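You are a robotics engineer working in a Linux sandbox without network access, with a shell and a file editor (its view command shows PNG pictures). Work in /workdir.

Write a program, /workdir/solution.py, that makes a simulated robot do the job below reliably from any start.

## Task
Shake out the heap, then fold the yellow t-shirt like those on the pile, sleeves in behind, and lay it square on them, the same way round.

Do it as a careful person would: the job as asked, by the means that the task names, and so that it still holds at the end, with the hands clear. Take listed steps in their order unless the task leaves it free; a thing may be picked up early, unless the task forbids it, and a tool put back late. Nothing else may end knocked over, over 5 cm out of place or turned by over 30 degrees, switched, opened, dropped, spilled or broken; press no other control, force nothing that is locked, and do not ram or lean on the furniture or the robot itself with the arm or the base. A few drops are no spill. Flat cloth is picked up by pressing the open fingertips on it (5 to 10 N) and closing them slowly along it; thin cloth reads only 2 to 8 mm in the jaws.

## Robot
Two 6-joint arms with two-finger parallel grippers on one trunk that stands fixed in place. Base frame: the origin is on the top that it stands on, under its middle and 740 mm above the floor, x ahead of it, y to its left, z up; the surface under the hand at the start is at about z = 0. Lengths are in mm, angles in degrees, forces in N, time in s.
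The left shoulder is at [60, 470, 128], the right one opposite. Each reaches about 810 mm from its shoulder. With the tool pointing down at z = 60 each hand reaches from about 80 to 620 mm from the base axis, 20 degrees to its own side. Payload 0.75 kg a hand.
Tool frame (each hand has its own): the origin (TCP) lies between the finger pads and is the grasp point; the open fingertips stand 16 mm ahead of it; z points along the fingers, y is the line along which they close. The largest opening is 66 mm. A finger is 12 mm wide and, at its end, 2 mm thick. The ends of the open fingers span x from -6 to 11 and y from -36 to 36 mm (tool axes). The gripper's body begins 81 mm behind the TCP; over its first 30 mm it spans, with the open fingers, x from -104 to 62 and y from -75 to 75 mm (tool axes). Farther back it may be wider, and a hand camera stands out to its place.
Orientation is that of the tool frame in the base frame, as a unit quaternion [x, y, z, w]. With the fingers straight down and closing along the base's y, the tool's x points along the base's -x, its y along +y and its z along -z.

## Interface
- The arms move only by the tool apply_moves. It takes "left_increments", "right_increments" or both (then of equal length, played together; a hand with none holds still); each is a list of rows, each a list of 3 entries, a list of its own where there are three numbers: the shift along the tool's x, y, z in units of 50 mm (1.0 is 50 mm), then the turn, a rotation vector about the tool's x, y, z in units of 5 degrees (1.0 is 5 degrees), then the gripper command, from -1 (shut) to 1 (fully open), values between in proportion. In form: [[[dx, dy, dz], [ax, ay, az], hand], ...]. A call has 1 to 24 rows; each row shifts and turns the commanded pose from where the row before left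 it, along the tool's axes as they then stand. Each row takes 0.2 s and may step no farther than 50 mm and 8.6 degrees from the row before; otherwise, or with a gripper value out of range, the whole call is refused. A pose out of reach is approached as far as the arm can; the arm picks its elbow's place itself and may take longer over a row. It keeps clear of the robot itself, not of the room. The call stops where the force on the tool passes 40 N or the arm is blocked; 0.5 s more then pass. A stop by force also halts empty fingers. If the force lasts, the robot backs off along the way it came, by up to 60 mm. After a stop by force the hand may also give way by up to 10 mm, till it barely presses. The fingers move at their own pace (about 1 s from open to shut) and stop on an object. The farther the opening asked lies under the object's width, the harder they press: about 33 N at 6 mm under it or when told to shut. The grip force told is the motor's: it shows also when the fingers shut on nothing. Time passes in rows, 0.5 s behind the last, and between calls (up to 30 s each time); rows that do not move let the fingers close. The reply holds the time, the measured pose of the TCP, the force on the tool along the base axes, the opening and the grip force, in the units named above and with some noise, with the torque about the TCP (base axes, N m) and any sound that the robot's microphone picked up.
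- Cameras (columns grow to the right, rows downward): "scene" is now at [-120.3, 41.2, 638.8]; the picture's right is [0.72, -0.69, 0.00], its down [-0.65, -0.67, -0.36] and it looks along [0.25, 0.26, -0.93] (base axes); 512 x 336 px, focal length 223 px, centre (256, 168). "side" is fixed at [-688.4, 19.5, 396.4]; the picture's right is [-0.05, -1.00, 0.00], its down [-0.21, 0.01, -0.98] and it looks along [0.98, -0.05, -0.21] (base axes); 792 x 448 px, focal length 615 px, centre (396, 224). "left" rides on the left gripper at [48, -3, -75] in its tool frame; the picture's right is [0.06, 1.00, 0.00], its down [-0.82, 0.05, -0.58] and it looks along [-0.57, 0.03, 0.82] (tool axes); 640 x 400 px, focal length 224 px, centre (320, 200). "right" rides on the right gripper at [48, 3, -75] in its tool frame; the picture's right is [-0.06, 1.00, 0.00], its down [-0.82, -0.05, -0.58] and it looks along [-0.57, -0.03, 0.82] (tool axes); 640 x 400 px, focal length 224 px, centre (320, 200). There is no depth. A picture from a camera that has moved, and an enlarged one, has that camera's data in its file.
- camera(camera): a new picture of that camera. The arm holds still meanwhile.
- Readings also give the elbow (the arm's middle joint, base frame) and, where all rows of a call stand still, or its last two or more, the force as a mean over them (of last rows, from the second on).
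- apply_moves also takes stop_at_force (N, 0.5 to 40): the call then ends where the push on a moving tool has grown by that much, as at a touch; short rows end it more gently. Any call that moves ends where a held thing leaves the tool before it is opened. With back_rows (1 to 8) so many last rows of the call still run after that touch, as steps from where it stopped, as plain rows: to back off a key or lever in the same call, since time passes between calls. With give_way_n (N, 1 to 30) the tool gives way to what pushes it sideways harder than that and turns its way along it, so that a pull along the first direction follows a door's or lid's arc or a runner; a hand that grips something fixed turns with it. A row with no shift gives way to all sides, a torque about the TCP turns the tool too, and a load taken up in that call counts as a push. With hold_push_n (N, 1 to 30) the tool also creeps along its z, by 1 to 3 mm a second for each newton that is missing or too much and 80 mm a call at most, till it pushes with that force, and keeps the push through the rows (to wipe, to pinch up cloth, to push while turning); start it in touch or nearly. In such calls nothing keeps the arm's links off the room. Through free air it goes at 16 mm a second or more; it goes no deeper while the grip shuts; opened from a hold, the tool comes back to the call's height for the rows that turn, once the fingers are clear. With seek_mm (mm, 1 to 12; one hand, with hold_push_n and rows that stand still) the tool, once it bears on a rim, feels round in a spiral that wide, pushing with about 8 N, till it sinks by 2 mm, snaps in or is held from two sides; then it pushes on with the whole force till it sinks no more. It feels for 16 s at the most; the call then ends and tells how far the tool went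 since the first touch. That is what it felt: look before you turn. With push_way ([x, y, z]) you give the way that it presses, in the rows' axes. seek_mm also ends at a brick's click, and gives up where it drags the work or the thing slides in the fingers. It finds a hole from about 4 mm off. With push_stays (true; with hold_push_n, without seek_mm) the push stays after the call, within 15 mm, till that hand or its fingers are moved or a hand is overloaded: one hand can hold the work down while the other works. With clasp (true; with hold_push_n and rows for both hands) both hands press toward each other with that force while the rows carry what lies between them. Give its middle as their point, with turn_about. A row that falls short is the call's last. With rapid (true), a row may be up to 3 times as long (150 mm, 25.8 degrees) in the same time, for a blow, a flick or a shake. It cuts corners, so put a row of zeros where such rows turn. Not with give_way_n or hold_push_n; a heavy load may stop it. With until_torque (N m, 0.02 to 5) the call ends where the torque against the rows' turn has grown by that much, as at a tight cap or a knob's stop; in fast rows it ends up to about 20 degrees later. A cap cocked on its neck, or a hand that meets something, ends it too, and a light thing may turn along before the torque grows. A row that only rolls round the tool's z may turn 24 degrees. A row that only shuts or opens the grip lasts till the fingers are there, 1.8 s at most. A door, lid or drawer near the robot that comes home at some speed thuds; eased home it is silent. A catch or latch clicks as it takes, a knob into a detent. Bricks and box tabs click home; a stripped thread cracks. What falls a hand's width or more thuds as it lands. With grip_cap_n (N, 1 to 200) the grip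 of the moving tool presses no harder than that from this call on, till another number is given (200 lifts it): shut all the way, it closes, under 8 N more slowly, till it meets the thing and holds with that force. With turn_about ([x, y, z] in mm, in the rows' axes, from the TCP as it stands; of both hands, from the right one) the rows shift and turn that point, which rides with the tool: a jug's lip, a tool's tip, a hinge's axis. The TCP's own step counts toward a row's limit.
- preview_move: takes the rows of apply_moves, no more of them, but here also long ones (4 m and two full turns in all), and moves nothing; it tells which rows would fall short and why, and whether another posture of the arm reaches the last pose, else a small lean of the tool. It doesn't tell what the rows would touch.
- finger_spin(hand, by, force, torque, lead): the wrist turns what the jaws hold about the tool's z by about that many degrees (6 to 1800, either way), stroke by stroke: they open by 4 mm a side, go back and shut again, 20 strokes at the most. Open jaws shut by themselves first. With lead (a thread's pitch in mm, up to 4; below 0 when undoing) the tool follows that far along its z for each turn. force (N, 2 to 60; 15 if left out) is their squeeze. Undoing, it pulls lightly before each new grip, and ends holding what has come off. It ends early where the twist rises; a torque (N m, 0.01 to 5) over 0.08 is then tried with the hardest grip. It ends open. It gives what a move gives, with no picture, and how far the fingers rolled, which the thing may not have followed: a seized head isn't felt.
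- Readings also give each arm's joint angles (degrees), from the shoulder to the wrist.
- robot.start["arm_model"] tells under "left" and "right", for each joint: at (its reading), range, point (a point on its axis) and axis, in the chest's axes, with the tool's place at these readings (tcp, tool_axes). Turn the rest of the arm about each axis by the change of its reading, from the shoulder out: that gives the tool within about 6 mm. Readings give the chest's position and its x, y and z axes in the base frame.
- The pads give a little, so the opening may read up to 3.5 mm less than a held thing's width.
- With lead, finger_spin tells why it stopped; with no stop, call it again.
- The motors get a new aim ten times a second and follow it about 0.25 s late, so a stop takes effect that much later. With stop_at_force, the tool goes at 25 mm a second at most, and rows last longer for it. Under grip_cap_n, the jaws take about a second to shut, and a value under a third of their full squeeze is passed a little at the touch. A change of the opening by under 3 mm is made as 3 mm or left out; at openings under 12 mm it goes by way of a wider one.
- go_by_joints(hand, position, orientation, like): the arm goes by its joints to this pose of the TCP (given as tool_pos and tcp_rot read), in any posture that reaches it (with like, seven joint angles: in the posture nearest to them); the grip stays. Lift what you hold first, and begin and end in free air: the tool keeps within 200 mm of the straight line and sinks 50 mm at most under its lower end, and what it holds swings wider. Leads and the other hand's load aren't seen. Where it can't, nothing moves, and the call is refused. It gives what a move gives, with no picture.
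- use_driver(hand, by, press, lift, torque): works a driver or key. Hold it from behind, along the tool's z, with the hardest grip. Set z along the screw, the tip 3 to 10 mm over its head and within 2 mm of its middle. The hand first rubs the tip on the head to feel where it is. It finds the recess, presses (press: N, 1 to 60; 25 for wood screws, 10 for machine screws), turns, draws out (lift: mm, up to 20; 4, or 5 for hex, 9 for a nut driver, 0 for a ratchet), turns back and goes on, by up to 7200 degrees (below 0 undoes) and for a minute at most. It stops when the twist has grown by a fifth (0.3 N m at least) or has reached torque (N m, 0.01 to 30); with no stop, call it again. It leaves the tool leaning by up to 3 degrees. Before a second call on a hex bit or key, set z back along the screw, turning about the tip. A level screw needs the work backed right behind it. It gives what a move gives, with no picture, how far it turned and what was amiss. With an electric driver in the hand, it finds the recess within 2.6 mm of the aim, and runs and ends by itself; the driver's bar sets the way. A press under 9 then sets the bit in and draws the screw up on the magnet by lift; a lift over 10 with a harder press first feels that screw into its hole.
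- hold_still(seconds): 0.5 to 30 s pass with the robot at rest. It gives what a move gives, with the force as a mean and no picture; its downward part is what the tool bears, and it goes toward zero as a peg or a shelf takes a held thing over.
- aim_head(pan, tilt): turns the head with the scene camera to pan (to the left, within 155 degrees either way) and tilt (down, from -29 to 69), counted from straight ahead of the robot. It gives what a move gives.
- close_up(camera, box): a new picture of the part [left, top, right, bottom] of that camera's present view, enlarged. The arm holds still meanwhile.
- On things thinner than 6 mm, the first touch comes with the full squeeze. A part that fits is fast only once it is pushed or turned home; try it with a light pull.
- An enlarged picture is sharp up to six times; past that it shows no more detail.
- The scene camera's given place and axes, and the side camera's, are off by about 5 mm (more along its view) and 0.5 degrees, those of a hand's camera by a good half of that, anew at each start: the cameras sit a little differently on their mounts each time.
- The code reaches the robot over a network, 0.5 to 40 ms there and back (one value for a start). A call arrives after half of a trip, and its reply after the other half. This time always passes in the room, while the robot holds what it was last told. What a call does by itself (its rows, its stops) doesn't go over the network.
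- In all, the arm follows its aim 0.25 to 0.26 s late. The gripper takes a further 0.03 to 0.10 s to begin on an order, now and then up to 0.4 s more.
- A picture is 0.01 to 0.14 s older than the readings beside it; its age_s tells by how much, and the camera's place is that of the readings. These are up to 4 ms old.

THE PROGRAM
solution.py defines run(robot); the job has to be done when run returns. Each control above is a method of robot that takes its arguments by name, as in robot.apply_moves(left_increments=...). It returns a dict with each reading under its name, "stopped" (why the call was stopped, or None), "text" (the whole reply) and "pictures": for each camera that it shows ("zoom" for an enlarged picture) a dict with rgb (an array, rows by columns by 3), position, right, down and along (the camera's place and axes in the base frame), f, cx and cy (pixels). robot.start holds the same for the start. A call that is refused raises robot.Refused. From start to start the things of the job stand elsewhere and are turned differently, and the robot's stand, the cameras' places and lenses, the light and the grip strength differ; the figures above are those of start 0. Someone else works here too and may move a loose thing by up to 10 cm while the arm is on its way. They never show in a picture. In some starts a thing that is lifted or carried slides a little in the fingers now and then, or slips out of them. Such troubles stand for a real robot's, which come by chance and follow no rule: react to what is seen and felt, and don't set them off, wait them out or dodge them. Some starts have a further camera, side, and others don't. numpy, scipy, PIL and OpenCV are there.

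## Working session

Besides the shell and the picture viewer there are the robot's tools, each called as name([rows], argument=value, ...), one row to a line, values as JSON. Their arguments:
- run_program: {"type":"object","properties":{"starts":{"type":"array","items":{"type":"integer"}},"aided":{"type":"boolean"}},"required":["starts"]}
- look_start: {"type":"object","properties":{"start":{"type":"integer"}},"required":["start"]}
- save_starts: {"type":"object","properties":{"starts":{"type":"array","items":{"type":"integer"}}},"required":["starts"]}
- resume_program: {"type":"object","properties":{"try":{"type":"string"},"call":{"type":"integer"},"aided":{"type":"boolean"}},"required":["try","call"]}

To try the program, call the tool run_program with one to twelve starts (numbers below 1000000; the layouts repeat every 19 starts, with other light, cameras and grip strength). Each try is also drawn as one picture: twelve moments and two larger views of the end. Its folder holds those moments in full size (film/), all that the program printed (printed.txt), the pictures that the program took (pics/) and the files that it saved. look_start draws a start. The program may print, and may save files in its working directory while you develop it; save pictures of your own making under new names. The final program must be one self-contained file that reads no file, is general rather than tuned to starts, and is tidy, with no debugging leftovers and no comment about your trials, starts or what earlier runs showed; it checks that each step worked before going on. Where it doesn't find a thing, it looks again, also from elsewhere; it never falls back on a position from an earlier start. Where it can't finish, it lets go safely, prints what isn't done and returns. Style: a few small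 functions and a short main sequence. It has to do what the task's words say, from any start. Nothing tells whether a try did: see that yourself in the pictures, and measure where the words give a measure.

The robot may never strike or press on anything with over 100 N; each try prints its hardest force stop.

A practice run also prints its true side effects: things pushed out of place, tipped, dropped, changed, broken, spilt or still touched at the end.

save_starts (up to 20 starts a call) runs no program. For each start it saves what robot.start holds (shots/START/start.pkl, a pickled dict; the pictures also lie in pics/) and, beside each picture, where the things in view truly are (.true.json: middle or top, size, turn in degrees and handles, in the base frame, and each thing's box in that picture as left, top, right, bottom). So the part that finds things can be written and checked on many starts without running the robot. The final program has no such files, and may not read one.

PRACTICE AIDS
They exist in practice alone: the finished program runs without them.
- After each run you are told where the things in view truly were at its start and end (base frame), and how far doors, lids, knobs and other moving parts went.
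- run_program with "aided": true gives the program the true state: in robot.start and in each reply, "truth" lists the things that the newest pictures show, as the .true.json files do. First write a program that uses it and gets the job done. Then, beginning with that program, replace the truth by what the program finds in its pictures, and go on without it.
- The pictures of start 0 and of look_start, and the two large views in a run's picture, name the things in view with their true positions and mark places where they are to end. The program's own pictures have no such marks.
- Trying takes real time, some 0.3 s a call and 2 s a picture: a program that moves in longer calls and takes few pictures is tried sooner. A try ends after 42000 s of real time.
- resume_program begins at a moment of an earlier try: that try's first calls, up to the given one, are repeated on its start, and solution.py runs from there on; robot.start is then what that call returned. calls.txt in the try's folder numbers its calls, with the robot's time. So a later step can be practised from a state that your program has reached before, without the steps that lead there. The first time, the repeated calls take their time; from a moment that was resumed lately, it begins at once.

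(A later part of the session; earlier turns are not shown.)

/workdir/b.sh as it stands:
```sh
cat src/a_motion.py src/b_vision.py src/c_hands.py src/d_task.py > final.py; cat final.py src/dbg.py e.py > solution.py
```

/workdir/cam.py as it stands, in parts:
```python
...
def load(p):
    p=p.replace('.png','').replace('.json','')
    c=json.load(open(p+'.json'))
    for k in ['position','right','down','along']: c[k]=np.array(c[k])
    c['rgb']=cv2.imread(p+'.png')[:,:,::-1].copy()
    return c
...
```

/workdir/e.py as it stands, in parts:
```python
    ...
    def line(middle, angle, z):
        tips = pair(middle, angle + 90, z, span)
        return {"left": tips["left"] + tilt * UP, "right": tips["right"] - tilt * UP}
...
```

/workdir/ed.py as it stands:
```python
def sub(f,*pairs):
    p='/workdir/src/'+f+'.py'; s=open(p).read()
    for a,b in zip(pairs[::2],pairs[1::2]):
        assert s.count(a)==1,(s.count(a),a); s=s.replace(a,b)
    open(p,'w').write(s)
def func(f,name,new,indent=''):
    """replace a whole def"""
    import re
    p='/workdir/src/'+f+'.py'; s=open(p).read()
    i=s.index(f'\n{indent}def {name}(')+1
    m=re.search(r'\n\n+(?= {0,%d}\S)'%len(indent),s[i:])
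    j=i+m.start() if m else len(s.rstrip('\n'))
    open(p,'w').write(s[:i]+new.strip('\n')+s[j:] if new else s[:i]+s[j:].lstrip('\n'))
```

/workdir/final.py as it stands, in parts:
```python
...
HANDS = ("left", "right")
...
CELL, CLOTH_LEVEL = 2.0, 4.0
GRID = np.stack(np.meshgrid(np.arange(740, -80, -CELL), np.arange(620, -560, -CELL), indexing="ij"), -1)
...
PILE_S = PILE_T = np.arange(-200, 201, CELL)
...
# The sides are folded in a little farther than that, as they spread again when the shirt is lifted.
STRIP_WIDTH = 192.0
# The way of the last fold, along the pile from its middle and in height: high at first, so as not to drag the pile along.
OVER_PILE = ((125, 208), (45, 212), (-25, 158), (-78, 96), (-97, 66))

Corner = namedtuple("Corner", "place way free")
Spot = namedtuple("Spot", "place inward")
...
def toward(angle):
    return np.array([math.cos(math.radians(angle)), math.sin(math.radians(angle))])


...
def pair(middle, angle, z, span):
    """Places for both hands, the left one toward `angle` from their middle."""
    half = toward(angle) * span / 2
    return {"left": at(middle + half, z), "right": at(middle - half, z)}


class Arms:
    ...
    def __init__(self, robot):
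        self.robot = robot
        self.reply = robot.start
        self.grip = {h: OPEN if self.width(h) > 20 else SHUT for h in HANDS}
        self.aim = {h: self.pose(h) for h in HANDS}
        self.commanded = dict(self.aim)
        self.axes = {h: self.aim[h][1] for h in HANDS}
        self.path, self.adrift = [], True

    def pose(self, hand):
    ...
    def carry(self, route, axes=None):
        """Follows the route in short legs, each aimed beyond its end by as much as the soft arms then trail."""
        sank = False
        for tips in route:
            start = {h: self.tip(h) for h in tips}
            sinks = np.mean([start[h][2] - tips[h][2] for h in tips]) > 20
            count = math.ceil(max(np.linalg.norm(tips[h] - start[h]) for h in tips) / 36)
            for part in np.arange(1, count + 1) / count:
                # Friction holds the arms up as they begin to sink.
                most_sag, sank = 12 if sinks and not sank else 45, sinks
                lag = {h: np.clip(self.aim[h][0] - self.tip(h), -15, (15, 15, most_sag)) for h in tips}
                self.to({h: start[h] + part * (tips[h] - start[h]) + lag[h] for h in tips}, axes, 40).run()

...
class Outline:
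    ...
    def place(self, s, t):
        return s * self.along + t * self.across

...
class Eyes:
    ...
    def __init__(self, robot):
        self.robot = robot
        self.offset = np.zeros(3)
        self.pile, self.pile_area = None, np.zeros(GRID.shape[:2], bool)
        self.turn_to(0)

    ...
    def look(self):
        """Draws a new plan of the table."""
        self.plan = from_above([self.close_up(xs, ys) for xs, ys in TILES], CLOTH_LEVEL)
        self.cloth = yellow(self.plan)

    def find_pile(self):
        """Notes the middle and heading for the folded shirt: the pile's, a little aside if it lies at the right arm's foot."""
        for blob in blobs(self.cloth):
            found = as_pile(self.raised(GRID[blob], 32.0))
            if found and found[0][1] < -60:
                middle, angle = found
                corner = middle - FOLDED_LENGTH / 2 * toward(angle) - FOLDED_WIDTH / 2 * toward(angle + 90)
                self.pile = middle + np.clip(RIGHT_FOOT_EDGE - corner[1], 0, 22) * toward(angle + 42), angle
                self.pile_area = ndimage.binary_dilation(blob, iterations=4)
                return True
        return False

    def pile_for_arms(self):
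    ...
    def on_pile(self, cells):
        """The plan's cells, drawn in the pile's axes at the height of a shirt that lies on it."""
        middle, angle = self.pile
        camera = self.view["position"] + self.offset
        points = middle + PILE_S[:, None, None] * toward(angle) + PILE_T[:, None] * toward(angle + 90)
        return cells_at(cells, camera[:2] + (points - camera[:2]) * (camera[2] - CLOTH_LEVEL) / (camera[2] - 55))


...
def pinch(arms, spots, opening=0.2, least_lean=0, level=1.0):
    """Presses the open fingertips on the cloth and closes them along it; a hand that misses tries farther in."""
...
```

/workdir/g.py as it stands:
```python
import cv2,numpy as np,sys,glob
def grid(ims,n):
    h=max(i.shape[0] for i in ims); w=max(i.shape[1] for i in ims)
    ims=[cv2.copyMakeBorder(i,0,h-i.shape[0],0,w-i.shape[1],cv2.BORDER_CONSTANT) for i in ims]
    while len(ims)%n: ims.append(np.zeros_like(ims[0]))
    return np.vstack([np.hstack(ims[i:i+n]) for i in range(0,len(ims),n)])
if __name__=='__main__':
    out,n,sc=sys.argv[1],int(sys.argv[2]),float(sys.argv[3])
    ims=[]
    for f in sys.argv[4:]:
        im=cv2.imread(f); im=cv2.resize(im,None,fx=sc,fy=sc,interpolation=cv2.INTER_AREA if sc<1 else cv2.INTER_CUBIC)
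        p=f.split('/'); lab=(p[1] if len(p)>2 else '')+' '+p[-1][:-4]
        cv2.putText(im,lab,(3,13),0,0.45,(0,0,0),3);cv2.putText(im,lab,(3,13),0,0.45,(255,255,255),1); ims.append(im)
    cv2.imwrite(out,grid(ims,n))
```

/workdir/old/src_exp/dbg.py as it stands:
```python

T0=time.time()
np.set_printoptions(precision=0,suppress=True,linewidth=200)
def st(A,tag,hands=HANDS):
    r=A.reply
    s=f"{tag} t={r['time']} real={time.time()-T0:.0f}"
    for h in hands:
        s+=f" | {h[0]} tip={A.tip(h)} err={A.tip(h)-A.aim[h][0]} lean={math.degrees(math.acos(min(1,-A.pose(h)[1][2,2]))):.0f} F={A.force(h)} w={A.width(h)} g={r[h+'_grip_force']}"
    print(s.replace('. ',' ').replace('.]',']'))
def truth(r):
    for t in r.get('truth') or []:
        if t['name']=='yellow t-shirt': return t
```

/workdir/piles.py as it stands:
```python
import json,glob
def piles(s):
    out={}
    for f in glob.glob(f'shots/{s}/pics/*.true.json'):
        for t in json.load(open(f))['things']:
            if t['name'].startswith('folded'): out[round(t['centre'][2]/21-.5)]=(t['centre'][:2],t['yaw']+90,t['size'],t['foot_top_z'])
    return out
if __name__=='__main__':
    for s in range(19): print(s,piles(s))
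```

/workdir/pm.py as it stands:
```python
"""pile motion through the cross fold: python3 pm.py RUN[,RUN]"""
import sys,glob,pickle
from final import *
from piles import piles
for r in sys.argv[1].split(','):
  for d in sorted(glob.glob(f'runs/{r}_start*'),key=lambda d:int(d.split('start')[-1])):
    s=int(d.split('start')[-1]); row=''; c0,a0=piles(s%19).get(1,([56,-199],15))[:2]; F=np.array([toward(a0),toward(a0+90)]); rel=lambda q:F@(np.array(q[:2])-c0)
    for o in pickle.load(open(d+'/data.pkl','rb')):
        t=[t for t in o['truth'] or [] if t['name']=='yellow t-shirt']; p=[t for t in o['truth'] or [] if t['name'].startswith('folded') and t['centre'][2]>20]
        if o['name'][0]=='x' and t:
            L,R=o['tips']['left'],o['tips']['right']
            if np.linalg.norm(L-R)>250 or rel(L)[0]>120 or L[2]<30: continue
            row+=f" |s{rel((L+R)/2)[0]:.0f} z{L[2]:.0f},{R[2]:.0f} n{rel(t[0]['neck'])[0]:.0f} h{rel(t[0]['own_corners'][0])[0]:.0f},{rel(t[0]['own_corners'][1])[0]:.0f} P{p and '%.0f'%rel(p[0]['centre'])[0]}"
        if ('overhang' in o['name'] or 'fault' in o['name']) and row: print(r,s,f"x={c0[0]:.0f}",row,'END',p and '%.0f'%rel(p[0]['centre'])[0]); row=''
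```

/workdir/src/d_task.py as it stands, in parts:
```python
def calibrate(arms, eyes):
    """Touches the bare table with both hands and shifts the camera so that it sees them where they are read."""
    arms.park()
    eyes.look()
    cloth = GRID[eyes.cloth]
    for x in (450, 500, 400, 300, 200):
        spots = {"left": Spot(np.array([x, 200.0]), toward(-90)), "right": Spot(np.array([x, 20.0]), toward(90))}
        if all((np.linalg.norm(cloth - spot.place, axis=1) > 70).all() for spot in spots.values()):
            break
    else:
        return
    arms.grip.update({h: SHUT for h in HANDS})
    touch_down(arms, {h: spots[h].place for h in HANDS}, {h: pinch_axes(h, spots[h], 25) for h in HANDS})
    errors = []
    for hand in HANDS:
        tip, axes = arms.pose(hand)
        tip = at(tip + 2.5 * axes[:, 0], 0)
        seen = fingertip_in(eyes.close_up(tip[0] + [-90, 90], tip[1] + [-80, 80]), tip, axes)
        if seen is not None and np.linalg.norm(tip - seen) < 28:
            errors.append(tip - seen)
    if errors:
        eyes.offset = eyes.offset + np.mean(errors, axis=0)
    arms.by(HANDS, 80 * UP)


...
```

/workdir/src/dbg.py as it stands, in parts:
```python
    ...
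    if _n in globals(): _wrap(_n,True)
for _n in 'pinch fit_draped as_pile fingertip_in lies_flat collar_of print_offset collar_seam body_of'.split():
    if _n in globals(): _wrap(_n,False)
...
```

View /workdir/v/a.png

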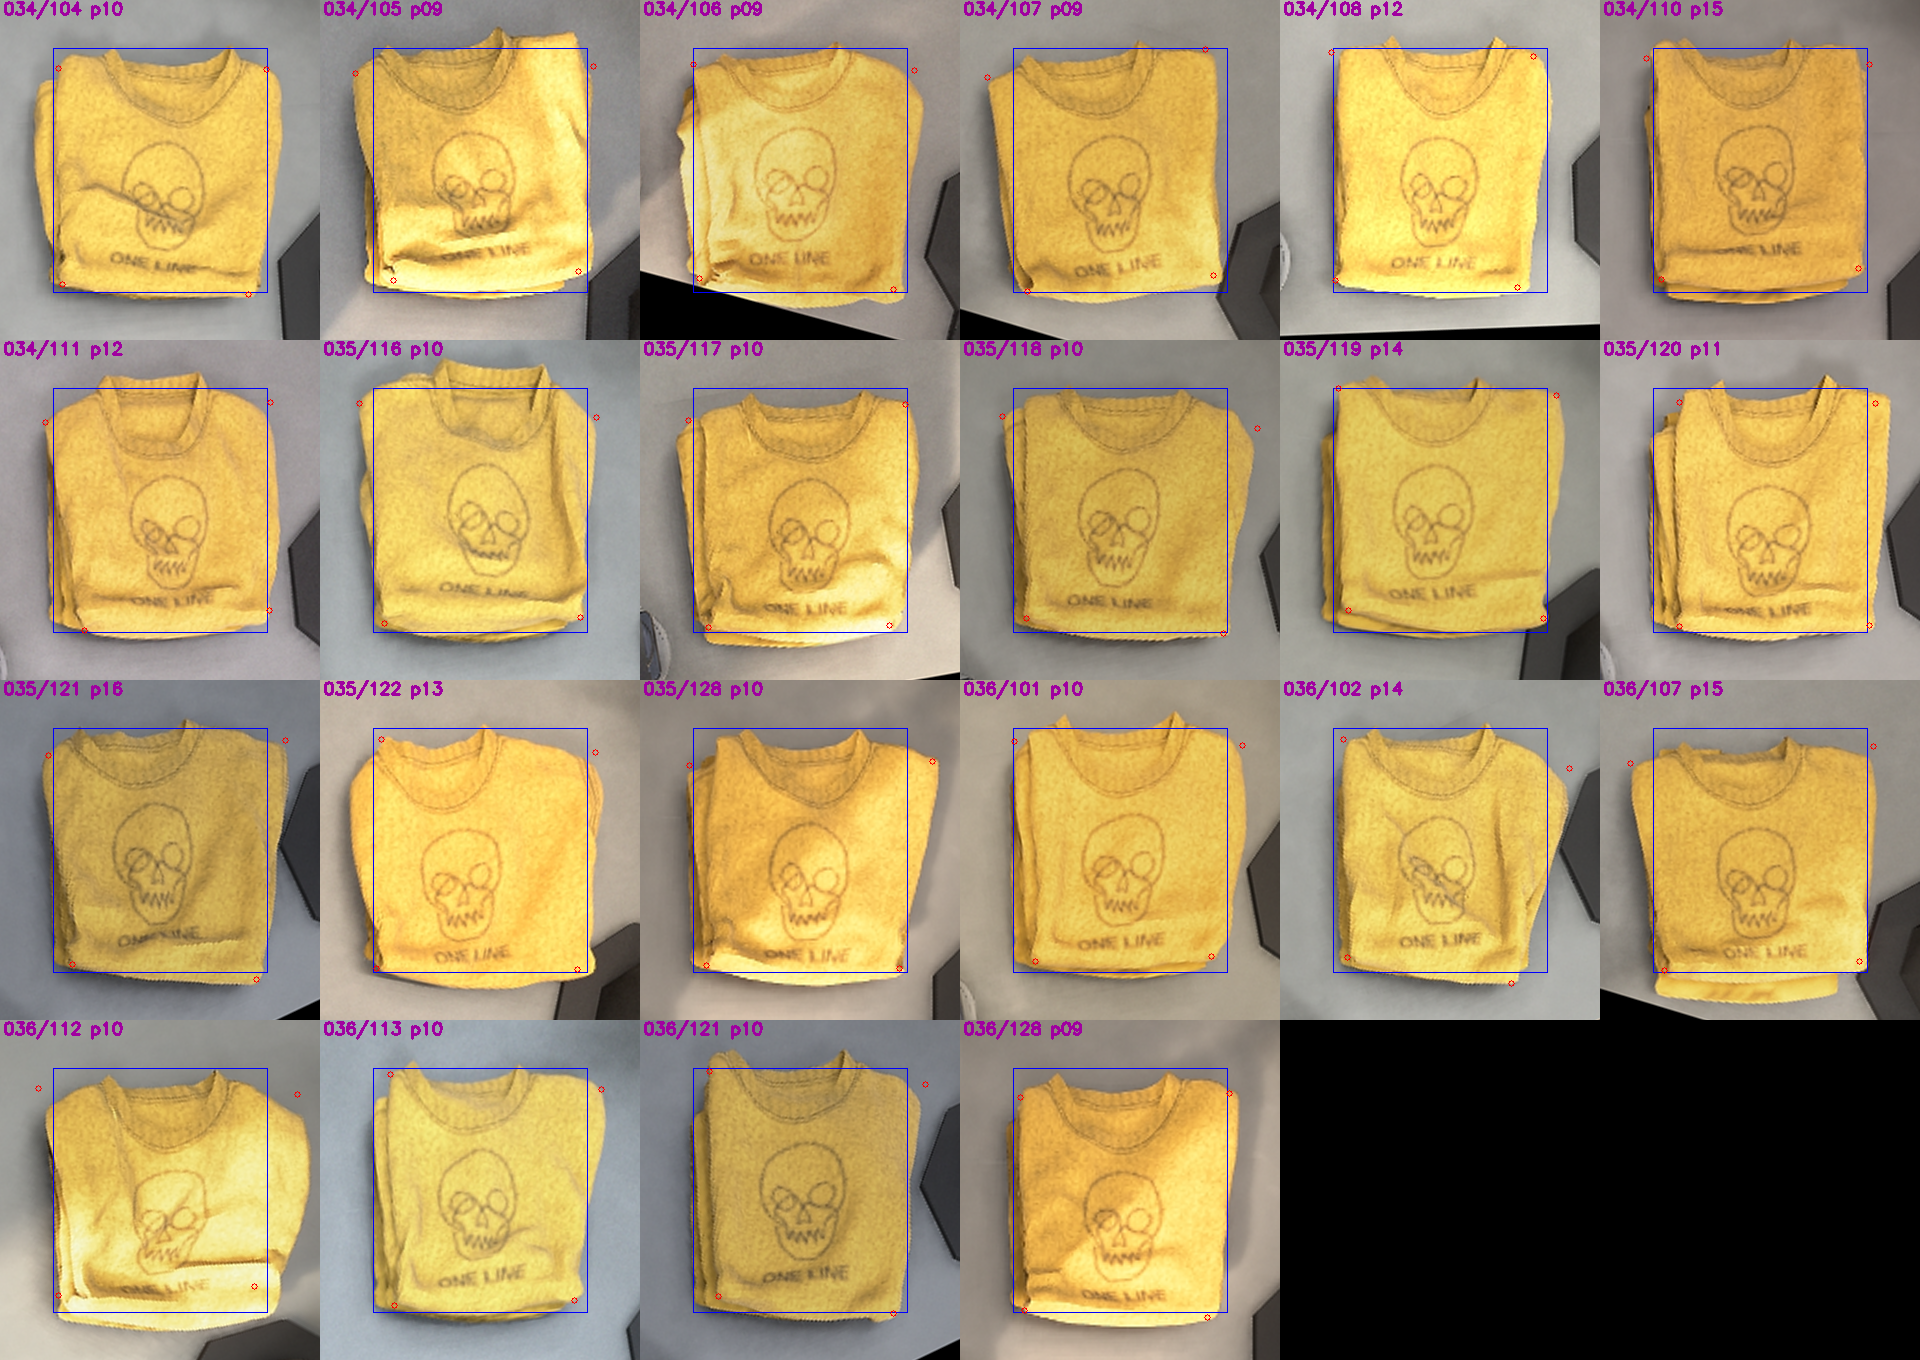

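```bash
cd /workdir && python3 ev.py 026,033 >/dev/null; python3 -c "
import cv2; i=cv2.imread('v/a.png'); cv2.imwrite('v/a.png',cv2.resize(i,None,fx=.7,fy=.7,interpolation=cv2.INTER_AREA))"; cat fl.py; cat sl.py; python3 pm.py 033 | cut -c1-150; diff <(sed -n '/^def fold_onto_pile/,/^def fault/p' runs/033_start38/solution.py | head -40) <(sed -n '/^def fold_onto_pile/,/^def fault/p' final.py)
```

```text
"""right fold line against its possible causes: python3 fl.py RUNS"""
import sys,glob,pickle
from final import *
rows=[]; V=lambda s:np.array(eval(s),float)
for r in sys.argv[1].split(','):
  for d in sorted(glob.glob(f'runs/{r}_start*'),key=lambda d:int(d.split('start')[-1])):
    D=[o for o in pickle.load(open(d+'/data.pkl','rb')) if o['name'][0]=='p']; log=open(d+'/log.txt').read(); T=lambda o:[t for t in o['truth'] or [] if t['name']=='yellow t-shirt']
    try:
        pre=log[:log.index('= fingertip_in')]; tips=re.findall(r'\| l (\([^)]*\)).*\| r (\([^)]*\))',pre)[-1]; seen=re.findall(r'= fingertip_in (\([^)]*\))',log); cal=[V(a)[:2]-V(b)[:2] for a,b in zip(tips,seen)]; cal=(cal[0]-cal[1])/2
    except Exception: cal=np.zeros(2)*np.nan
    for i,o in enumerate(D[:-1]):
        nx=[q for q in D[i+1:i+5] if 'fold_onto' in q['name']]
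        if not('lay_face' in o['name'] and 'fold_sides' in D[i+1]['name'] and nx and T(nx[0])): continue
        q=nx[0]; seg=log[log.index(o['name']):log.index(q['name'])]; sp=V(re.search(r'pinch \[ {l:\[(\([^)]*\))',seg)[1])
        L=[m for m in re.findall(r'\| l (\([^)]*\)) e\S+ ln=(\d+) F(\S+) w=([\d.]+)',seg)]; k=[float(m[3])<15 for m in L].index(True); m=L[k]
        st=Outline(GRID[blobs(yellow(cv2.imread(f"{d}/{q['name']}.png")[...,::-1]))[0]]); e=st.edges(st.far-70); n=np.array(T(q)[0]['neck'][:2])@st.across
        sh,c=body_of(GRID[blobs(yellow(cv2.imread(f"{d}/{o['name']}.png")[...,::-1]))[0]]); aimed=(np.array(T(o)[0]['neck'][:2])-sp)@sh.across
        rows.append((n-e[0],e[1]-n,aimed,sp[1]-V(L[k-1][0])[1],sp[1]-V(m[0])[1],float(m[3]),float(m[1]),V(m[0])[2],*cal,o['offset'][1],st.place(st.far-70,e[0])[1],f"{r}/{d.split('start')[-1]}"))
rows.sort(); A=np.array([r[:-1] for r in rows]); A=A[~np.isnan(A).any(1)]
print('right left aimed  touch shut  w  lean  z  calx caly offy edge_y')
for r in rows[:6]+rows[-7:]: print(' '.join(f'{v:5.1f}' for v in r[:-1]),r[-1])
print(len(A),'mean',A.mean(0).round(1),'\nsd',A.std(0).round(1),'\ncorr',np.corrcoef(A.T)[0].round(2))
"""sleeves in the strip against the flare on the pile: python3 sl.py RUNS"""
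import sys,glob,pickle
from final import *
from piles import piles
rows=[]
for r in sys.argv[1].split(','):
  for d in sorted(glob.glob(f'runs/{r}_start*'),key=lambda d:int(d.split('start')[-1])):
    s=int(d.split('start')[-1]); D=[o for o in pickle.load(open(d+'/data.pkl','rb')) if o['name'][0]=='p']; T=lambda o:[t for t in o['truth'] or [] if t['name']=='yellow t-shirt'][0]; log=open(d+'/log.txt').read()
    c0,a0=piles(s%19).get(1,([56,-199],15))[:2]; F=np.array([toward(a0),toward(a0+90)]); rel=lambda q:F@(np.array(q[:2])-c0)
    for q,f in zip(D,D[1:]):
        if not('fold_onto' in q['name'] and 'fault' in f['name']): continue
        st=Outline(GRID[blobs(yellow(cv2.imread(f"{d}/{q['name']}.png")[...,::-1]))[0]]); e=st.edges(st.far-70); t=lambda p:np.array(p[:2])@st.across; n=t(T(q)['neck']); O=T(q)['own_corners']
        C=np.array([rel(p) for p in T(f)['corners']]); C=C[np.argsort(np.arctan2(C[:,1],C[:,0]))]; N=rel(T(f)['neck'])[1]; O2=[rel(p)[1] for p in T(f)['own_corners']]
        w=[m for m in re.findall(r'w=([\d.]+) g=\d+ \| r.*w=([\d.]+)',log[log.index(q['name']):]) if float(m[0])<20][1]
        rows.append((N-C[1,1]-(n-e[0]),n-e[0],t(O[2])-e[0],O2[2]-C[1,1],float(w[1]),C[2,1]-N-(e[1]-n),e[1]-n,e[1]-t(O[3]),C[2,1]-O2[3],float(w[0]),C[2,1]-C[1,1],a0,c0[0],f'{r}/{s}'))
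rows.sort(); print('Ropen Rdist Rslv  after wR | Lopen Ldist Lslv after wL | farW angle x')
for r in rows: print(' '.join(f'{v:5.0f}' if k not in(4,9) else f'{v:4.1f} |' for k,v in enumerate(r[:-1])),r[-1])
A=np.array([r[:-1] for r in rows]); print(np.corrcoef(A.T)[[0,10]].round(2))
033 38 x=76  |s101 z129,134 n272 h207,237 P0 |s32 z106,113 n237 h188,207 P0 |s-66 z68,96 n140 h113,132 P-26 |s-94 z57,74 n127 h98,113 P-29 END -29
033 39 x=97  |s95 z137,128 n270 h217,208 P0 |s32 z114,102 n229 h182,190 P0 |s-69 z95,94 n133 h95,105 P-1 |s-99 z71,66 n117 h76,83 P-1 END -1
033 41 x=105  |s98 z135,135 n257 h199,226 P0 |s27 z85,106 n224 h187,195 P0 |s-68 z82,96 n134 h103,118 P0 |s-98 z57,67 n119 h88,96 P0 END 0
033 42 x=161  |s104 z135,130 n254 h196,227 P0 |s35 z109,108 n231 h193,198 P0 |s-66 z76,98 n135 h117,119 P-5 |s-92 z64,65 n121 h99,101 P-22 END -22
033 45 x=134  |s104 z106,136 n248 h168,225 P0 |s33 z87,107 n227 h164,191 P0 |s-63 z75,99 n127 h119,109 P-27 |s-94 z59,69 n111 h104,85 P-31 END -32
033 50 x=99  |s100 z131,137 n255 h214,221 P0 |s37 z105,111 n223 h187,202 P0 |s-63 z96,97 n132 h103,139 P-1 |s-93 z64,69 n119 h88,125 P-1 END -1
033 52 x=208  |s99 z132,134 n243 h193,208 P0 |s32 z112,111 n215 h188,176 P0 |s-69 z69,98 n124 h114,91 P-27 |s-96 z53,71 n108 h97,71 P-32 END -32
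033 53 x=201  |s107 z133,136 n261 h217,189 P0 |s36 z104,113 n228 h195,179 P0 |s-63 z69,101 n145 h118,140 P0 |s-91 z57,73 n130 h100,125 P0 END 0
033 56 x=248  |s94 z100,138 n258 h186,178 P0 |s25 z82,118 n237 h180,166 P0 |s-72 z76,104 n136 h114,104 P-11 |s-100 z52,78 n130 h93,84 P-11 END -11
033 59 x=236  |s103 z127,133 n247 h198,166 P0 |s35 z101,107 n220 h195,171 P0 |s-63 z78,97 n135 h122,125 P-9 |s-93 z59,68 n116 h102,104 P-9 END -9
11,12c11,12
<     pinch(arms, {"left": Spot(strip.place(fold + 2, left - 25), -strip.across),
<                  "right": Spot(strip.place(fold - 2, right + 25), strip.across)}, OPEN, least_lean=20, level=4.0)
---
>     pinch(arms, {"left": Spot(strip.place(fold + 2, left - 44), -strip.across),
>                  "right": Spot(strip.place(fold - 2, right + 44), strip.across)}, OPEN, least_lean=30, level=4.0)
26,27c26
<     for shift, z in ((100, 130), (30, 108), (-68, 96), (-97, 66)):
<         arms.carry(line(pile + shift * way, angle, z), clear_of_mast)
---
>     arms.carry([line(pile + shift * way, angle, z) for shift, z in OVER_PILE], clear_of_mast)
```

View /workdir/v/a.png

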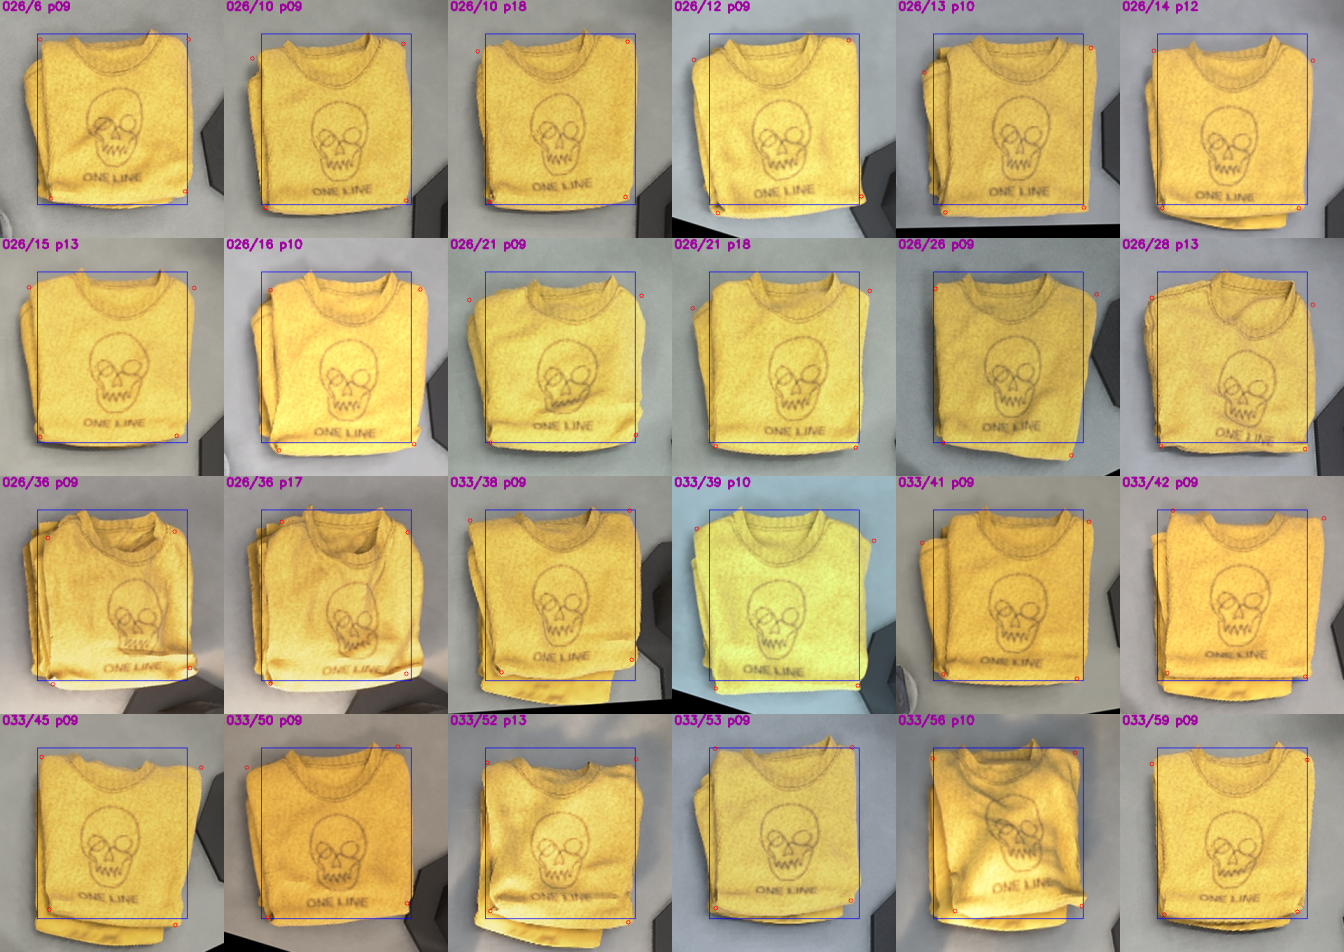

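```bash
cd /workdir && for r in 026 033 034,035,036; do python3 sl.py $r; done; python3 sk.py 026 | cut -c1-150; sed -n '/^def fold_onto_pile/,/^def /p' runs/026_start6/solution.py | tail -22
```

```text
Ropen Rdist Rslv  after wR | Lopen Ldist Lslv after wL | farW angle x
Ropen Rdist Rslv  after wR | Lopen Ldist Lslv after wL | farW angle x
    2    89   154   159  6.5 |    43   103   172   193  5.9 |   238   -11   105 033/41
    8    89   147   132  5.3 |    22   110   169   145  3.6 |   229    -5    76 033/38
    9   101   164   141  6.2 |     9    93   165   160  6.1 |   212     0   208 033/52
   11    83   166   157  4.9 |    -3   105   161   147  6.1 |   196    -1   201 033/53
   11    81   149   136  3.8 |    10   113   165   147  6.1 |   216    16    99 033/50
   16    99   152   149  6.3 |    -2   103   166   154  5.3 |   216   -14   161 033/42
   17   111   145   146  6.4 |    16    85   152   160  6.6 |   229   -26   134 033/45
   19   114   122   121  3.2 |    28    92   158   147  4.5 |   253    17    97 033/39
   20    81   167   151  5.8 |    13   108   167   159  6.5 |   221   -13   236 033/59
   28    83   164   148  3.6 |    -5    97   169   170  4.1 |   203   -10   248 033/56
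[[ 1.    0.06 -0.03 -0.14 -0.48 -0.53 -0.3  -0.24 -0.19 -0.23 -0.16 -0.12
   0.52]
 [-0.16  0.59 -0.81 -0.53 -0.01  0.85 -0.27 -0.19  0.12 -0.18  1.    0.16
  -0.68]]
Ropen Rdist Rslv  after wR | Lopen Ldist Lslv after wL | farW angle x
    1    98   151   127  6.2 |    15    94   158   125  5.6 |   208    -5   183 034/104
    8    85   167   141  5.1 |     4   105   166   153  4.6 |   201    -2    78 034/108
    9    90   161   142  6.8 |    15   103   164   118  6.5 |   217   -11   105 035/117
   12    95   131   129  6.3 |    -8    97   163   150  6.8 |   196   -11   124 035/120
   17   113   139   129  7.0 |    32    93   174   144  7.0 |   254   -14   161 035/118
   18   108   145   100  3.8 |    24    78   155   138  7.0 |   228   -11   124 036/101
   21    98   146   141  3.6 |     9    90   164   131  6.0 |   218    16    99 034/107
   22    95   171   149  6.5 |     1    91   165   158  7.0 |   209     0   208 036/128
   27   111   163   126  4.3 |     2    75   161   165  6.8 |   215   -26   134 036/121
   29    98   160   125  5.2 |    -5    97   164   167  6.8 |   219     7   178 035/119
   32    95   152   127  6.4 |     9    86   163   120  6.0 |   221    15    56 034/106
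   35    78   163   139  3.9 |    13   111   164   135  4.8 |   236   -13   236 035/116
   36   116   148   113  5.0 |    -2    89   161   105  6.1 |   238   -26   134 035/121
   36    95   171   142  3.8 |    21    91   158   156  6.5 |   243     0   208 035/128
   38    89   160   120  6.3 |    -2   101   150   145  8.3 |   225    -7   135 034/111
   40    89   158   155  6.5 |    -6   100   165   124  8.7 |   223    -1   201 034/110
   42   102   164   109  6.0 |     5    76   161    94  4.5 |   226   -26   134 036/102
   43   119   134    99  7.8 |   -33    86   160   118  6.0 |   214    11   179 035/122
   44    95   144   126  6.2 |   -12    83   166    91  5.7 |   211   -10   248 036/113
   47    85   153   139  4.3 |     5   105   160   152  6.0 |   242    16    99 036/107
   57    94   163   152  5.2 |    -5    92   169   168  6.2 |   238     1   191 034/105
   64    78   163   112  5.3 |    12   104   173   144  5.9 |   259    28   188 036/112
[[ 1.   -0.19  0.19 -0.12 -0.08 -0.34 -0.01  0.16 -0.06 -0.    0.57  0.33
   0.35]
 [ 0.57 -0.08  0.17 -0.08 -0.27  0.46  0.16  0.28  0.1   0.04  1.    0.17
   0.18]]
    right, left = strip.edges(fold)
    pinch(arms, {"left": Spot(strip.place(fold, left - 25), -strip.across),
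                 "right": Spot(strip.place(fold, right + 25), strip.across)}, OPEN, least_lean=20, level=4.0)
    span, tilt = arms.span() + 6, (arms.tip("left") - arms.tip("right"))[2] / 2

    def line(middle, angle, z):
        tips = pair(middle, angle + 90, z, span)
        return {"left": tips["left"] + tilt * UP, "right": tips["right"] - tilt * UP}

    for shift, z in ((25, 72), (120, 175), (-110, 160)):
        arms.to(line(strip.place(fold + shift, (right + left) / 2), strip.angle, z), step=35)
    pile, angle = eyes.pile
    way = toward(angle)
    arms.to(line(pile + 170 * way + 220 * toward(90 + min(angle, 0)), (strip.angle + angle) / 2, 172), step=35)
    arms.to(line(pile + 170 * way, angle, 172), step=35).run()
    clear_of_mast = {"left": turned(tool_axes(angle - 90), at(toward(130), 0), 35), "right": tool_axes(angle + 90, 5)}
    for shift, z in OVER_PILE:
        arms.carry(line(pile + shift * way, angle, z), clear_of_mast)
    release(arms, HANDS, -0.1).by(HANDS, np.array([60.0, 0.0, 100.0]))


def overhang(arms, eyes):
numpy/lib/_function_base_impl.py:571: RuntimeWarning: Mean of empty slice.
  avg = a.mean(axis, **keepdims_kw)
numpy/_core/_methods.py:136: RuntimeWarning: invalid value encountered in divide
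  ret = um.true_divide(
numpy/lib/_function_base_impl.py:3057: RuntimeWarning: Degrees of freedom <= 0 for slice
  c = cov(x, y, rowvar, dtype=dtype)
numpy/lib/_function_base_impl.py:2914: RuntimeWarning: divide by zero encountered in divide
  c *= np.true_divide(1, fact)
numpy/lib/_function_base_impl.py:2914: RuntimeWarning: invalid value encountered in multiply
  c *= np.true_divide(1, fact)
Traceback (most recent call last):
  File "/workdir/sl.py", line 18, in <module>
    A=np.array([r[:-1] for r in rows]); print(np.corrcoef(A.T)[[0,10]].round(2))
                                              ~~~~~~~~~~~~~~~~^^^^^^^^
IndexError: invalid index to scalar variable.
```

```bash
cd /workdir
python3 pm.py 036 | grep ' 107' | cut -c1-600; python3 pm.py 035 | grep ' 117' | cut -c1-600
python3 - <<'E'
import pickle,glob
from final import *
from g import grid
D=pickle.load(open('runs/036_start107/data.pkl','rb'))
for o in (D[0],[o for o in D if 'fault' in o['name']][0]): print([(t['name'],t['centre']) for t in o['truth'] if 'folded' in t['name']])
ims=[]
for d in ['034_start106','034_start108','036_start107','036_start112','036_start113','036_start121']:
    D=[o for o in pickle.load(open(f'runs/{d}/data.pkl','rb')) if o['name'][0]=='x']
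    for want in (45,-25,-78):
        def sc(o):
            M=(o['tips']['left']+o['tips']['right'])[:2]/2; return np.linalg.norm(M-o['pile'][0]-want*toward(o['pile'][1]))
        o=min(D,key=sc); ims.append(cv2.resize(cv2.imread(f"runs/{d}/{o['name']}_scene.png")[110:300,230:440],None,fx=1.5,fy=1.5))
cv2.imwrite('v/a.png',grid(ims,6))
E
```

```text
036 107 x=99  |s102 z199,213 n166 h144,139 P0 |s74 z202,212 n153 h142,134 P0 |s45 z210,214 n132 h117,125 P-25 |s22 z198,196 n131 h109,123 P-30 |s-1 z173,179 n131 h108,123 P-30 |s-25 z154,161 n128 h108,122 P-30 |s-42 z138,141 n127 h107,120 P-30 |s-61 z113,118 n119 h100,112 P-30 |s-76 z93,100 n117 h99,110 P-30 |s-86 z81,86 n113 h94,106 P-30 |s-95 z64,68 n110 h91,104 P-30 END -30
035 117 x=105  |s106 z197,212 n169 h170,128 P0 |s78 z211,213 n141 h152,131 P0 |s47 z210,213 n135 h145,128 P-4 |s24 z198,195 n131 h132,126 P-11 |s2 z175,180 n135 h133,127 P-11 |s-19 z147,159 n137 h133,127 P-11 |s-37 z114,137 n136 h131,128 P-11 |s-56 z113,116 n127 h119,118 P-11 |s-73 z97,97 n120 h110,110 P-11 |s-83 z83,80 n117 h106,106 P-11 |s-92 z71,68 n112 h100,103 P-11 END -11
[('folded yellow t-shirt', [99.0, -213.0, 31.0]), ('folded yellow t-shirt', [109.0, -200.0, 10.0])]
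[('folded yellow t-shirt', [109.0, -200.0, 10.0]), ('folded yellow t-shirt', [67.0, -212.0, 31.0])]
```

View /workdir/v/a.png

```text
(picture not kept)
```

```bash
cd /workdir && python3 - <<'E'
from ed import *
sub('a_motion',"""OVER_PILE = ((125, 208), (45, 212), (-25, 158), (-78, 96), (-97, 66))""","""OVER_PILE, ONTO_PILE = ((125, 208), (45, 214), (-25, 158)), ((-78, 96), (-99, 66))""",
"""        self.path, self.adrift = [], True
""","""        self.misread = {h: np.zeros(2) for h in HANDS}
        self.path, self.adrift, self.sank = [], True, False
""",
"""        sank = False
        for tips in route:""","""        for tips in route:""",
"most_sag, sank = 12 if sinks and not sank else 45, sinks","most_sag, self.sank = 12 if sinks and not self.sank else 45, sinks")
sub('b_vision',"""                self.pile_area = ndimage.binary_dilation(blob, iterations=4)
                return True
        return False
""","""                self.pile_area, self.pile_edge = ndimage.binary_dilation(blob, iterations=4), self.near_edge()
                return True
        return False

    def near_edge(self):
        return PILE_S[np.argmax(self.on_pile(self.cloth)[:, abs(PILE_T) < 80].mean(1) > 0.5)]

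    def follow_pile(self):
        \"\"\"Notes and gives the shift by which the pile's top shirt has been dragged toward the robot.\"\"\"
        self.look()
        shift = np.clip(self.near_edge() - self.pile_edge + CELL, -45, 0) * toward(self.pile[1])
        self.pile = self.pile[0] + shift, self.pile[1]
        return shift
""","self.pile, self.pile_area = None, np.zeros(GRID.shape[:2], bool)","self.pile, self.pile_edge, self.pile_area = None, None, np.zeros(GRID.shape[:2], bool)")
sub('d_task',"    errors = []\n","    errors = {}\n","errors.append(tip - seen)","errors[hand] = tip - seen",
"""        eyes.offset = eyes.offset + np.mean(errors, axis=0)
""","""        eyes.offset = np.mean(list(errors.values()), axis=0)
        arms.misread.update({h: (error - eyes.offset)[:2] for h, error in errors.items()})
""",
"""    pinch(arms, {"left": Spot(strip.place(fold + 2, left - 44), -strip.across),
                 "right": Spot(strip.place(fold - 2, right + 44), strip.across)}, OPEN, least_lean=30, level=4.0)
""","""    pinch(arms, {"left": Spot(strip.place(fold + 1.5, left - LEFT_INSET) + arms.misread["left"], -strip.across),
                 "right": Spot(strip.place(fold - 1.5, right + RIGHT_INSET) + arms.misread["right"], strip.across)},
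          OPEN, least_lean=25, level=4.0)
""",
"tips = pair(middle, angle + 90, z, span)\n        return {\"left\": tips[\"left\"] + tilt","tips = pair(middle + (RIGHT_INSET - LEFT_INSET) / 2 * toward(angle + 90), angle + 90, z, span)\n        return {\"left\": tips[\"left\"] + tilt",
"""    arms.carry([line(pile + shift * way, angle, z) for shift, z in OVER_PILE], clear_of_mast)
""","""    arms.carry([line(pile + shift * way, angle, z) for shift, z in OVER_PILE], clear_of_mast)
    pile = pile + eyes.follow_pile()
    arms.carry([line(pile + shift * way, angle, z) for shift, z in ONTO_PILE])
""")
sub('a_motion',"STRIP_WIDTH = 192.0\n","STRIP_WIDTH = 192.0\n# How far from its edges that strip is pinched for the last fold.\nLEFT_INSET, RIGHT_INSET = 38.0, 24.0\n")
E
sed -i "s/for _n in 'pinch fit_draped/def _fp(self,f=Eyes.follow_pile):\n    r=f(self); print('  = follow_pile',_f(r)); return r\nEyes.follow_pile=_fp\nfor _n in 'pinch fit_draped/" src/dbg.py
echo "DBG['limit']=240" > e.py; sh b.sh
timeout 500 python3 mock2.py 11 2>&1 | tail -3; grep -E '^>|!!|follow|Error|attempt' /tmp/mk/log.txt | tr '\n' ';' | cut -c1-900; grep -A8 '> fold_onto' /tmp/mk/log.txt | head -9 | cut -c1-190
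```

```text
    S=mock.S; c,a=piles(int(sys.argv[1]))[1][:2]; c=np.array(c)
                  ~~~~~~~~~~~~~~~~~~~~~~~^^^
KeyError: 1
> calibrate t= 0;> lay_face_up t= 5.0;> pick_up t= 5.0;> take_by_ends t= 13.5;> drape t= 43.7;> next_hold t= 52.9;> lay_out t= 58.9;  !! jump left [460. 290. 517.] [-23. -23.  93. -14.  23.  14.] [-26. -20.  94.  12.  16. -10.];  !! jump left [595. 289. 515.] [-24.  -5.  78.  29.  18. -26.] [-19.   4.  69.   0.  18.  -0.];> take_by_ends t= 79.7;> drape t= 94.1;> next_hold t= 103.3;> lay_out t= 109.3;  !! jump left [460. 290. 517.] [-23. -23.  93. -14.  23.  14.] [-26. -20.  94.  12.  16. -10.];  !! jump left [595. 289. 515.] [-24.  -5.  78.  29.  18. -26.] [-19.   4.  69.   0.  18.  -0.];> fold_sides_under t= 124.7;> fault_on_pile t= 177.2;This attempt failed: the collar does not show in the middle.;> take_back t= 182.5;> put_down t= 190.9;> lay_face_up t= 202.8;> pick_up t= 202.8;> take_by_ends t= 208.7;> drape t= 223.1;> next_hold t= 232.3;> lay_out t= 238.3;  !! jump left [460. 290. 5
w428:206 > fold_onto_pile t= 151.7
      fold_onto_pile t=156.0 real=6 | l (350,440,215) e(0,0,0) ln=0 F(0,0,8) w=23.099999999999998 g=0 | r (330,-400,185) e(0,0,0) ln=0 F(0,0,8) w=23.099999999999998 g=0
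   LOOK p13_fold_onto_pile [[[56 166 3] [141 183 20] [145 61 1.00] [75 239 1.00]] [221 114 3] 0.17 132]
  = as_pile [(103,-204) -11]
w175:208 w206:208 w237:208 w268:208 w298:206 w329:206 w360:206 w391:206 w422:206 w453:206 w483:206 w514:206 w545:204 w576:204 w386:206   pinch [ {l:[(388,172) (-0.00,-1.00)] r:[(384,54) (0.0
      fold_onto_pile t=159.5 real=6 | l (388,172,4) e(0,0,0) ln=30 F(0,0,8) w=66.0 g=0 | r (384,54,4) e(0,0,0) ln=30 F(0,0,8) w=66.0 g=0
      fold_onto_pile t=161.2 real=6 | l (388,172,2) e(0,0,0) ln=30 F(0,0,8) w=3 g=0 | r (384,54,1.28) e(0,0,0) ln=30 F(0,0,8) w=3 g=0
      fold_onto_pile t=166.5 real=6 | l (301,-58,171) e(0,0,0) ln=34 F(0,0,8) w=3 g=0 | r (284,-180,170) e(0,0,0) ln=30 F(0,0,8) w=3 g=0
      fold_onto_pile t=167.8 real=6 | l (278,-190,168) e(0,0,0) ln=40 F(0,0,8) w=3 g=0 | r (255,-312,168) e(0,0,0) ln=30 F(0,0,8) w=3 g=0
```

```bash
cd /workdir && timeout 500 python3 mock2.py 3 2>&1 | tail -3; grep -E 'follow|Error|attempt|no post' /tmp/mk/log.txt | tr '\n' ';' | cut -c1-400; grep -A28 '> fold_onto' /tmp/mk/log.txt | grep -E 't=.*real|follow' | sed -n '2,5p;11,19p' | cut -c1-150
```

```text
                                        ^^^^^^^^^^^^^^
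sol.TimeUp

  = follow_pile (0.00,-0.00);This attempt failed: the collar does not show in the middle.;
      fold_onto_pile t=158.3 real=4 | l (388,178,4) e(0,0,0) ln=25 F(0,0,8) w=66.0 g=0 | r (385,34,4) e(0,0,0) ln=25 F(0,0,8) w=66.0 g=0
      fold_onto_pile t=160.0 real=4 | l (388,178,2) e(0,0,0) ln=25 F(0,0,8) w=3 g=0 | r (385,34,1.32) e(0,0,0) ln=25 F(0,0,8) w=3 g=0
      fold_onto_pile t=165.3 real=4 | l (302,-52,170) e(0,0,0) ln=31 F(0,0,8) w=3 g=0 | r (281,-200,170) e(0,0,0) ln=25 F(0,0,8) w=3 g=0
      fold_onto_pile t=166.6 real=4 | l (280,-184,168) e(0,0,0) ln=39 F(0,0,8) w=3 g=0 | r (251,-331,168) e(0,0,0) ln=25 F(0,0,8) w=3 g=0
      fold_onto_pile t=171.4 real=4 | l (137,-141,196) e(0,0,0) ln=36 F(0,0,8) w=3 g=0 | r (108,-288,195) e(0,0,0) ln=6 F(0,0,8) w=3 g=0
      fold_onto_pile t=172.1 real=4 | l (114,-137,177) e(0,0,0) ln=35 F(0,0,8) w=3 g=0 | r (85,-284,176) e(0,0,0) ln=6 F(0,0,8) w=3 g=0
      fold_onto_pile t=172.8 real=4 | l (91,-132,158) e(0,0,0) ln=35 F(0,0,8) w=3 g=0 | r (62,-279,158) e(0,0,0) ln=6 F(0,0,8) w=3 g=0
  = follow_pile (0.00,-0.00)
      fold_onto_pile t=173.5 real=4 | l (74,-129,138) e(0,0,0) ln=35 F(0,0,8) w=3 g=0 | r (45,-276,137) e(0,0,0) ln=6 F(0,0,8) w=3 g=0
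      fold_onto_pile t=174.2 real=4 | l (56,-125,117) e(0,0,0) ln=35 F(0,0,8) w=3 g=0 | r (28,-273,116) e(0,0,0) ln=6 F(0,0,8) w=3 g=0
      fold_onto_pile t=174.9 real=4 | l (39,-122,96) e(0,0,0) ln=35 F(0,0,8) w=3 g=0 | r (10,-269,96) e(0,0,0) ln=6 F(0,0,8) w=3 g=0
      fold_onto_pile t=175.6 real=4 | l (29,-120,81) e(0,0,0) ln=35 F(0,0,8) w=3 g=0 | r (0.12,-267,81) e(0,0,0) ln=6 F(0,0,8) w=3 g=0
      fold_onto_pile t=176.3 real=4 | l (18,-118,66) e(0,0,0) ln=35 F(0,0,8) w=3 g=0 | r (-10,-265,66) e(0,0,0) ln=6 F(0,0,8) w=3 g=0
```

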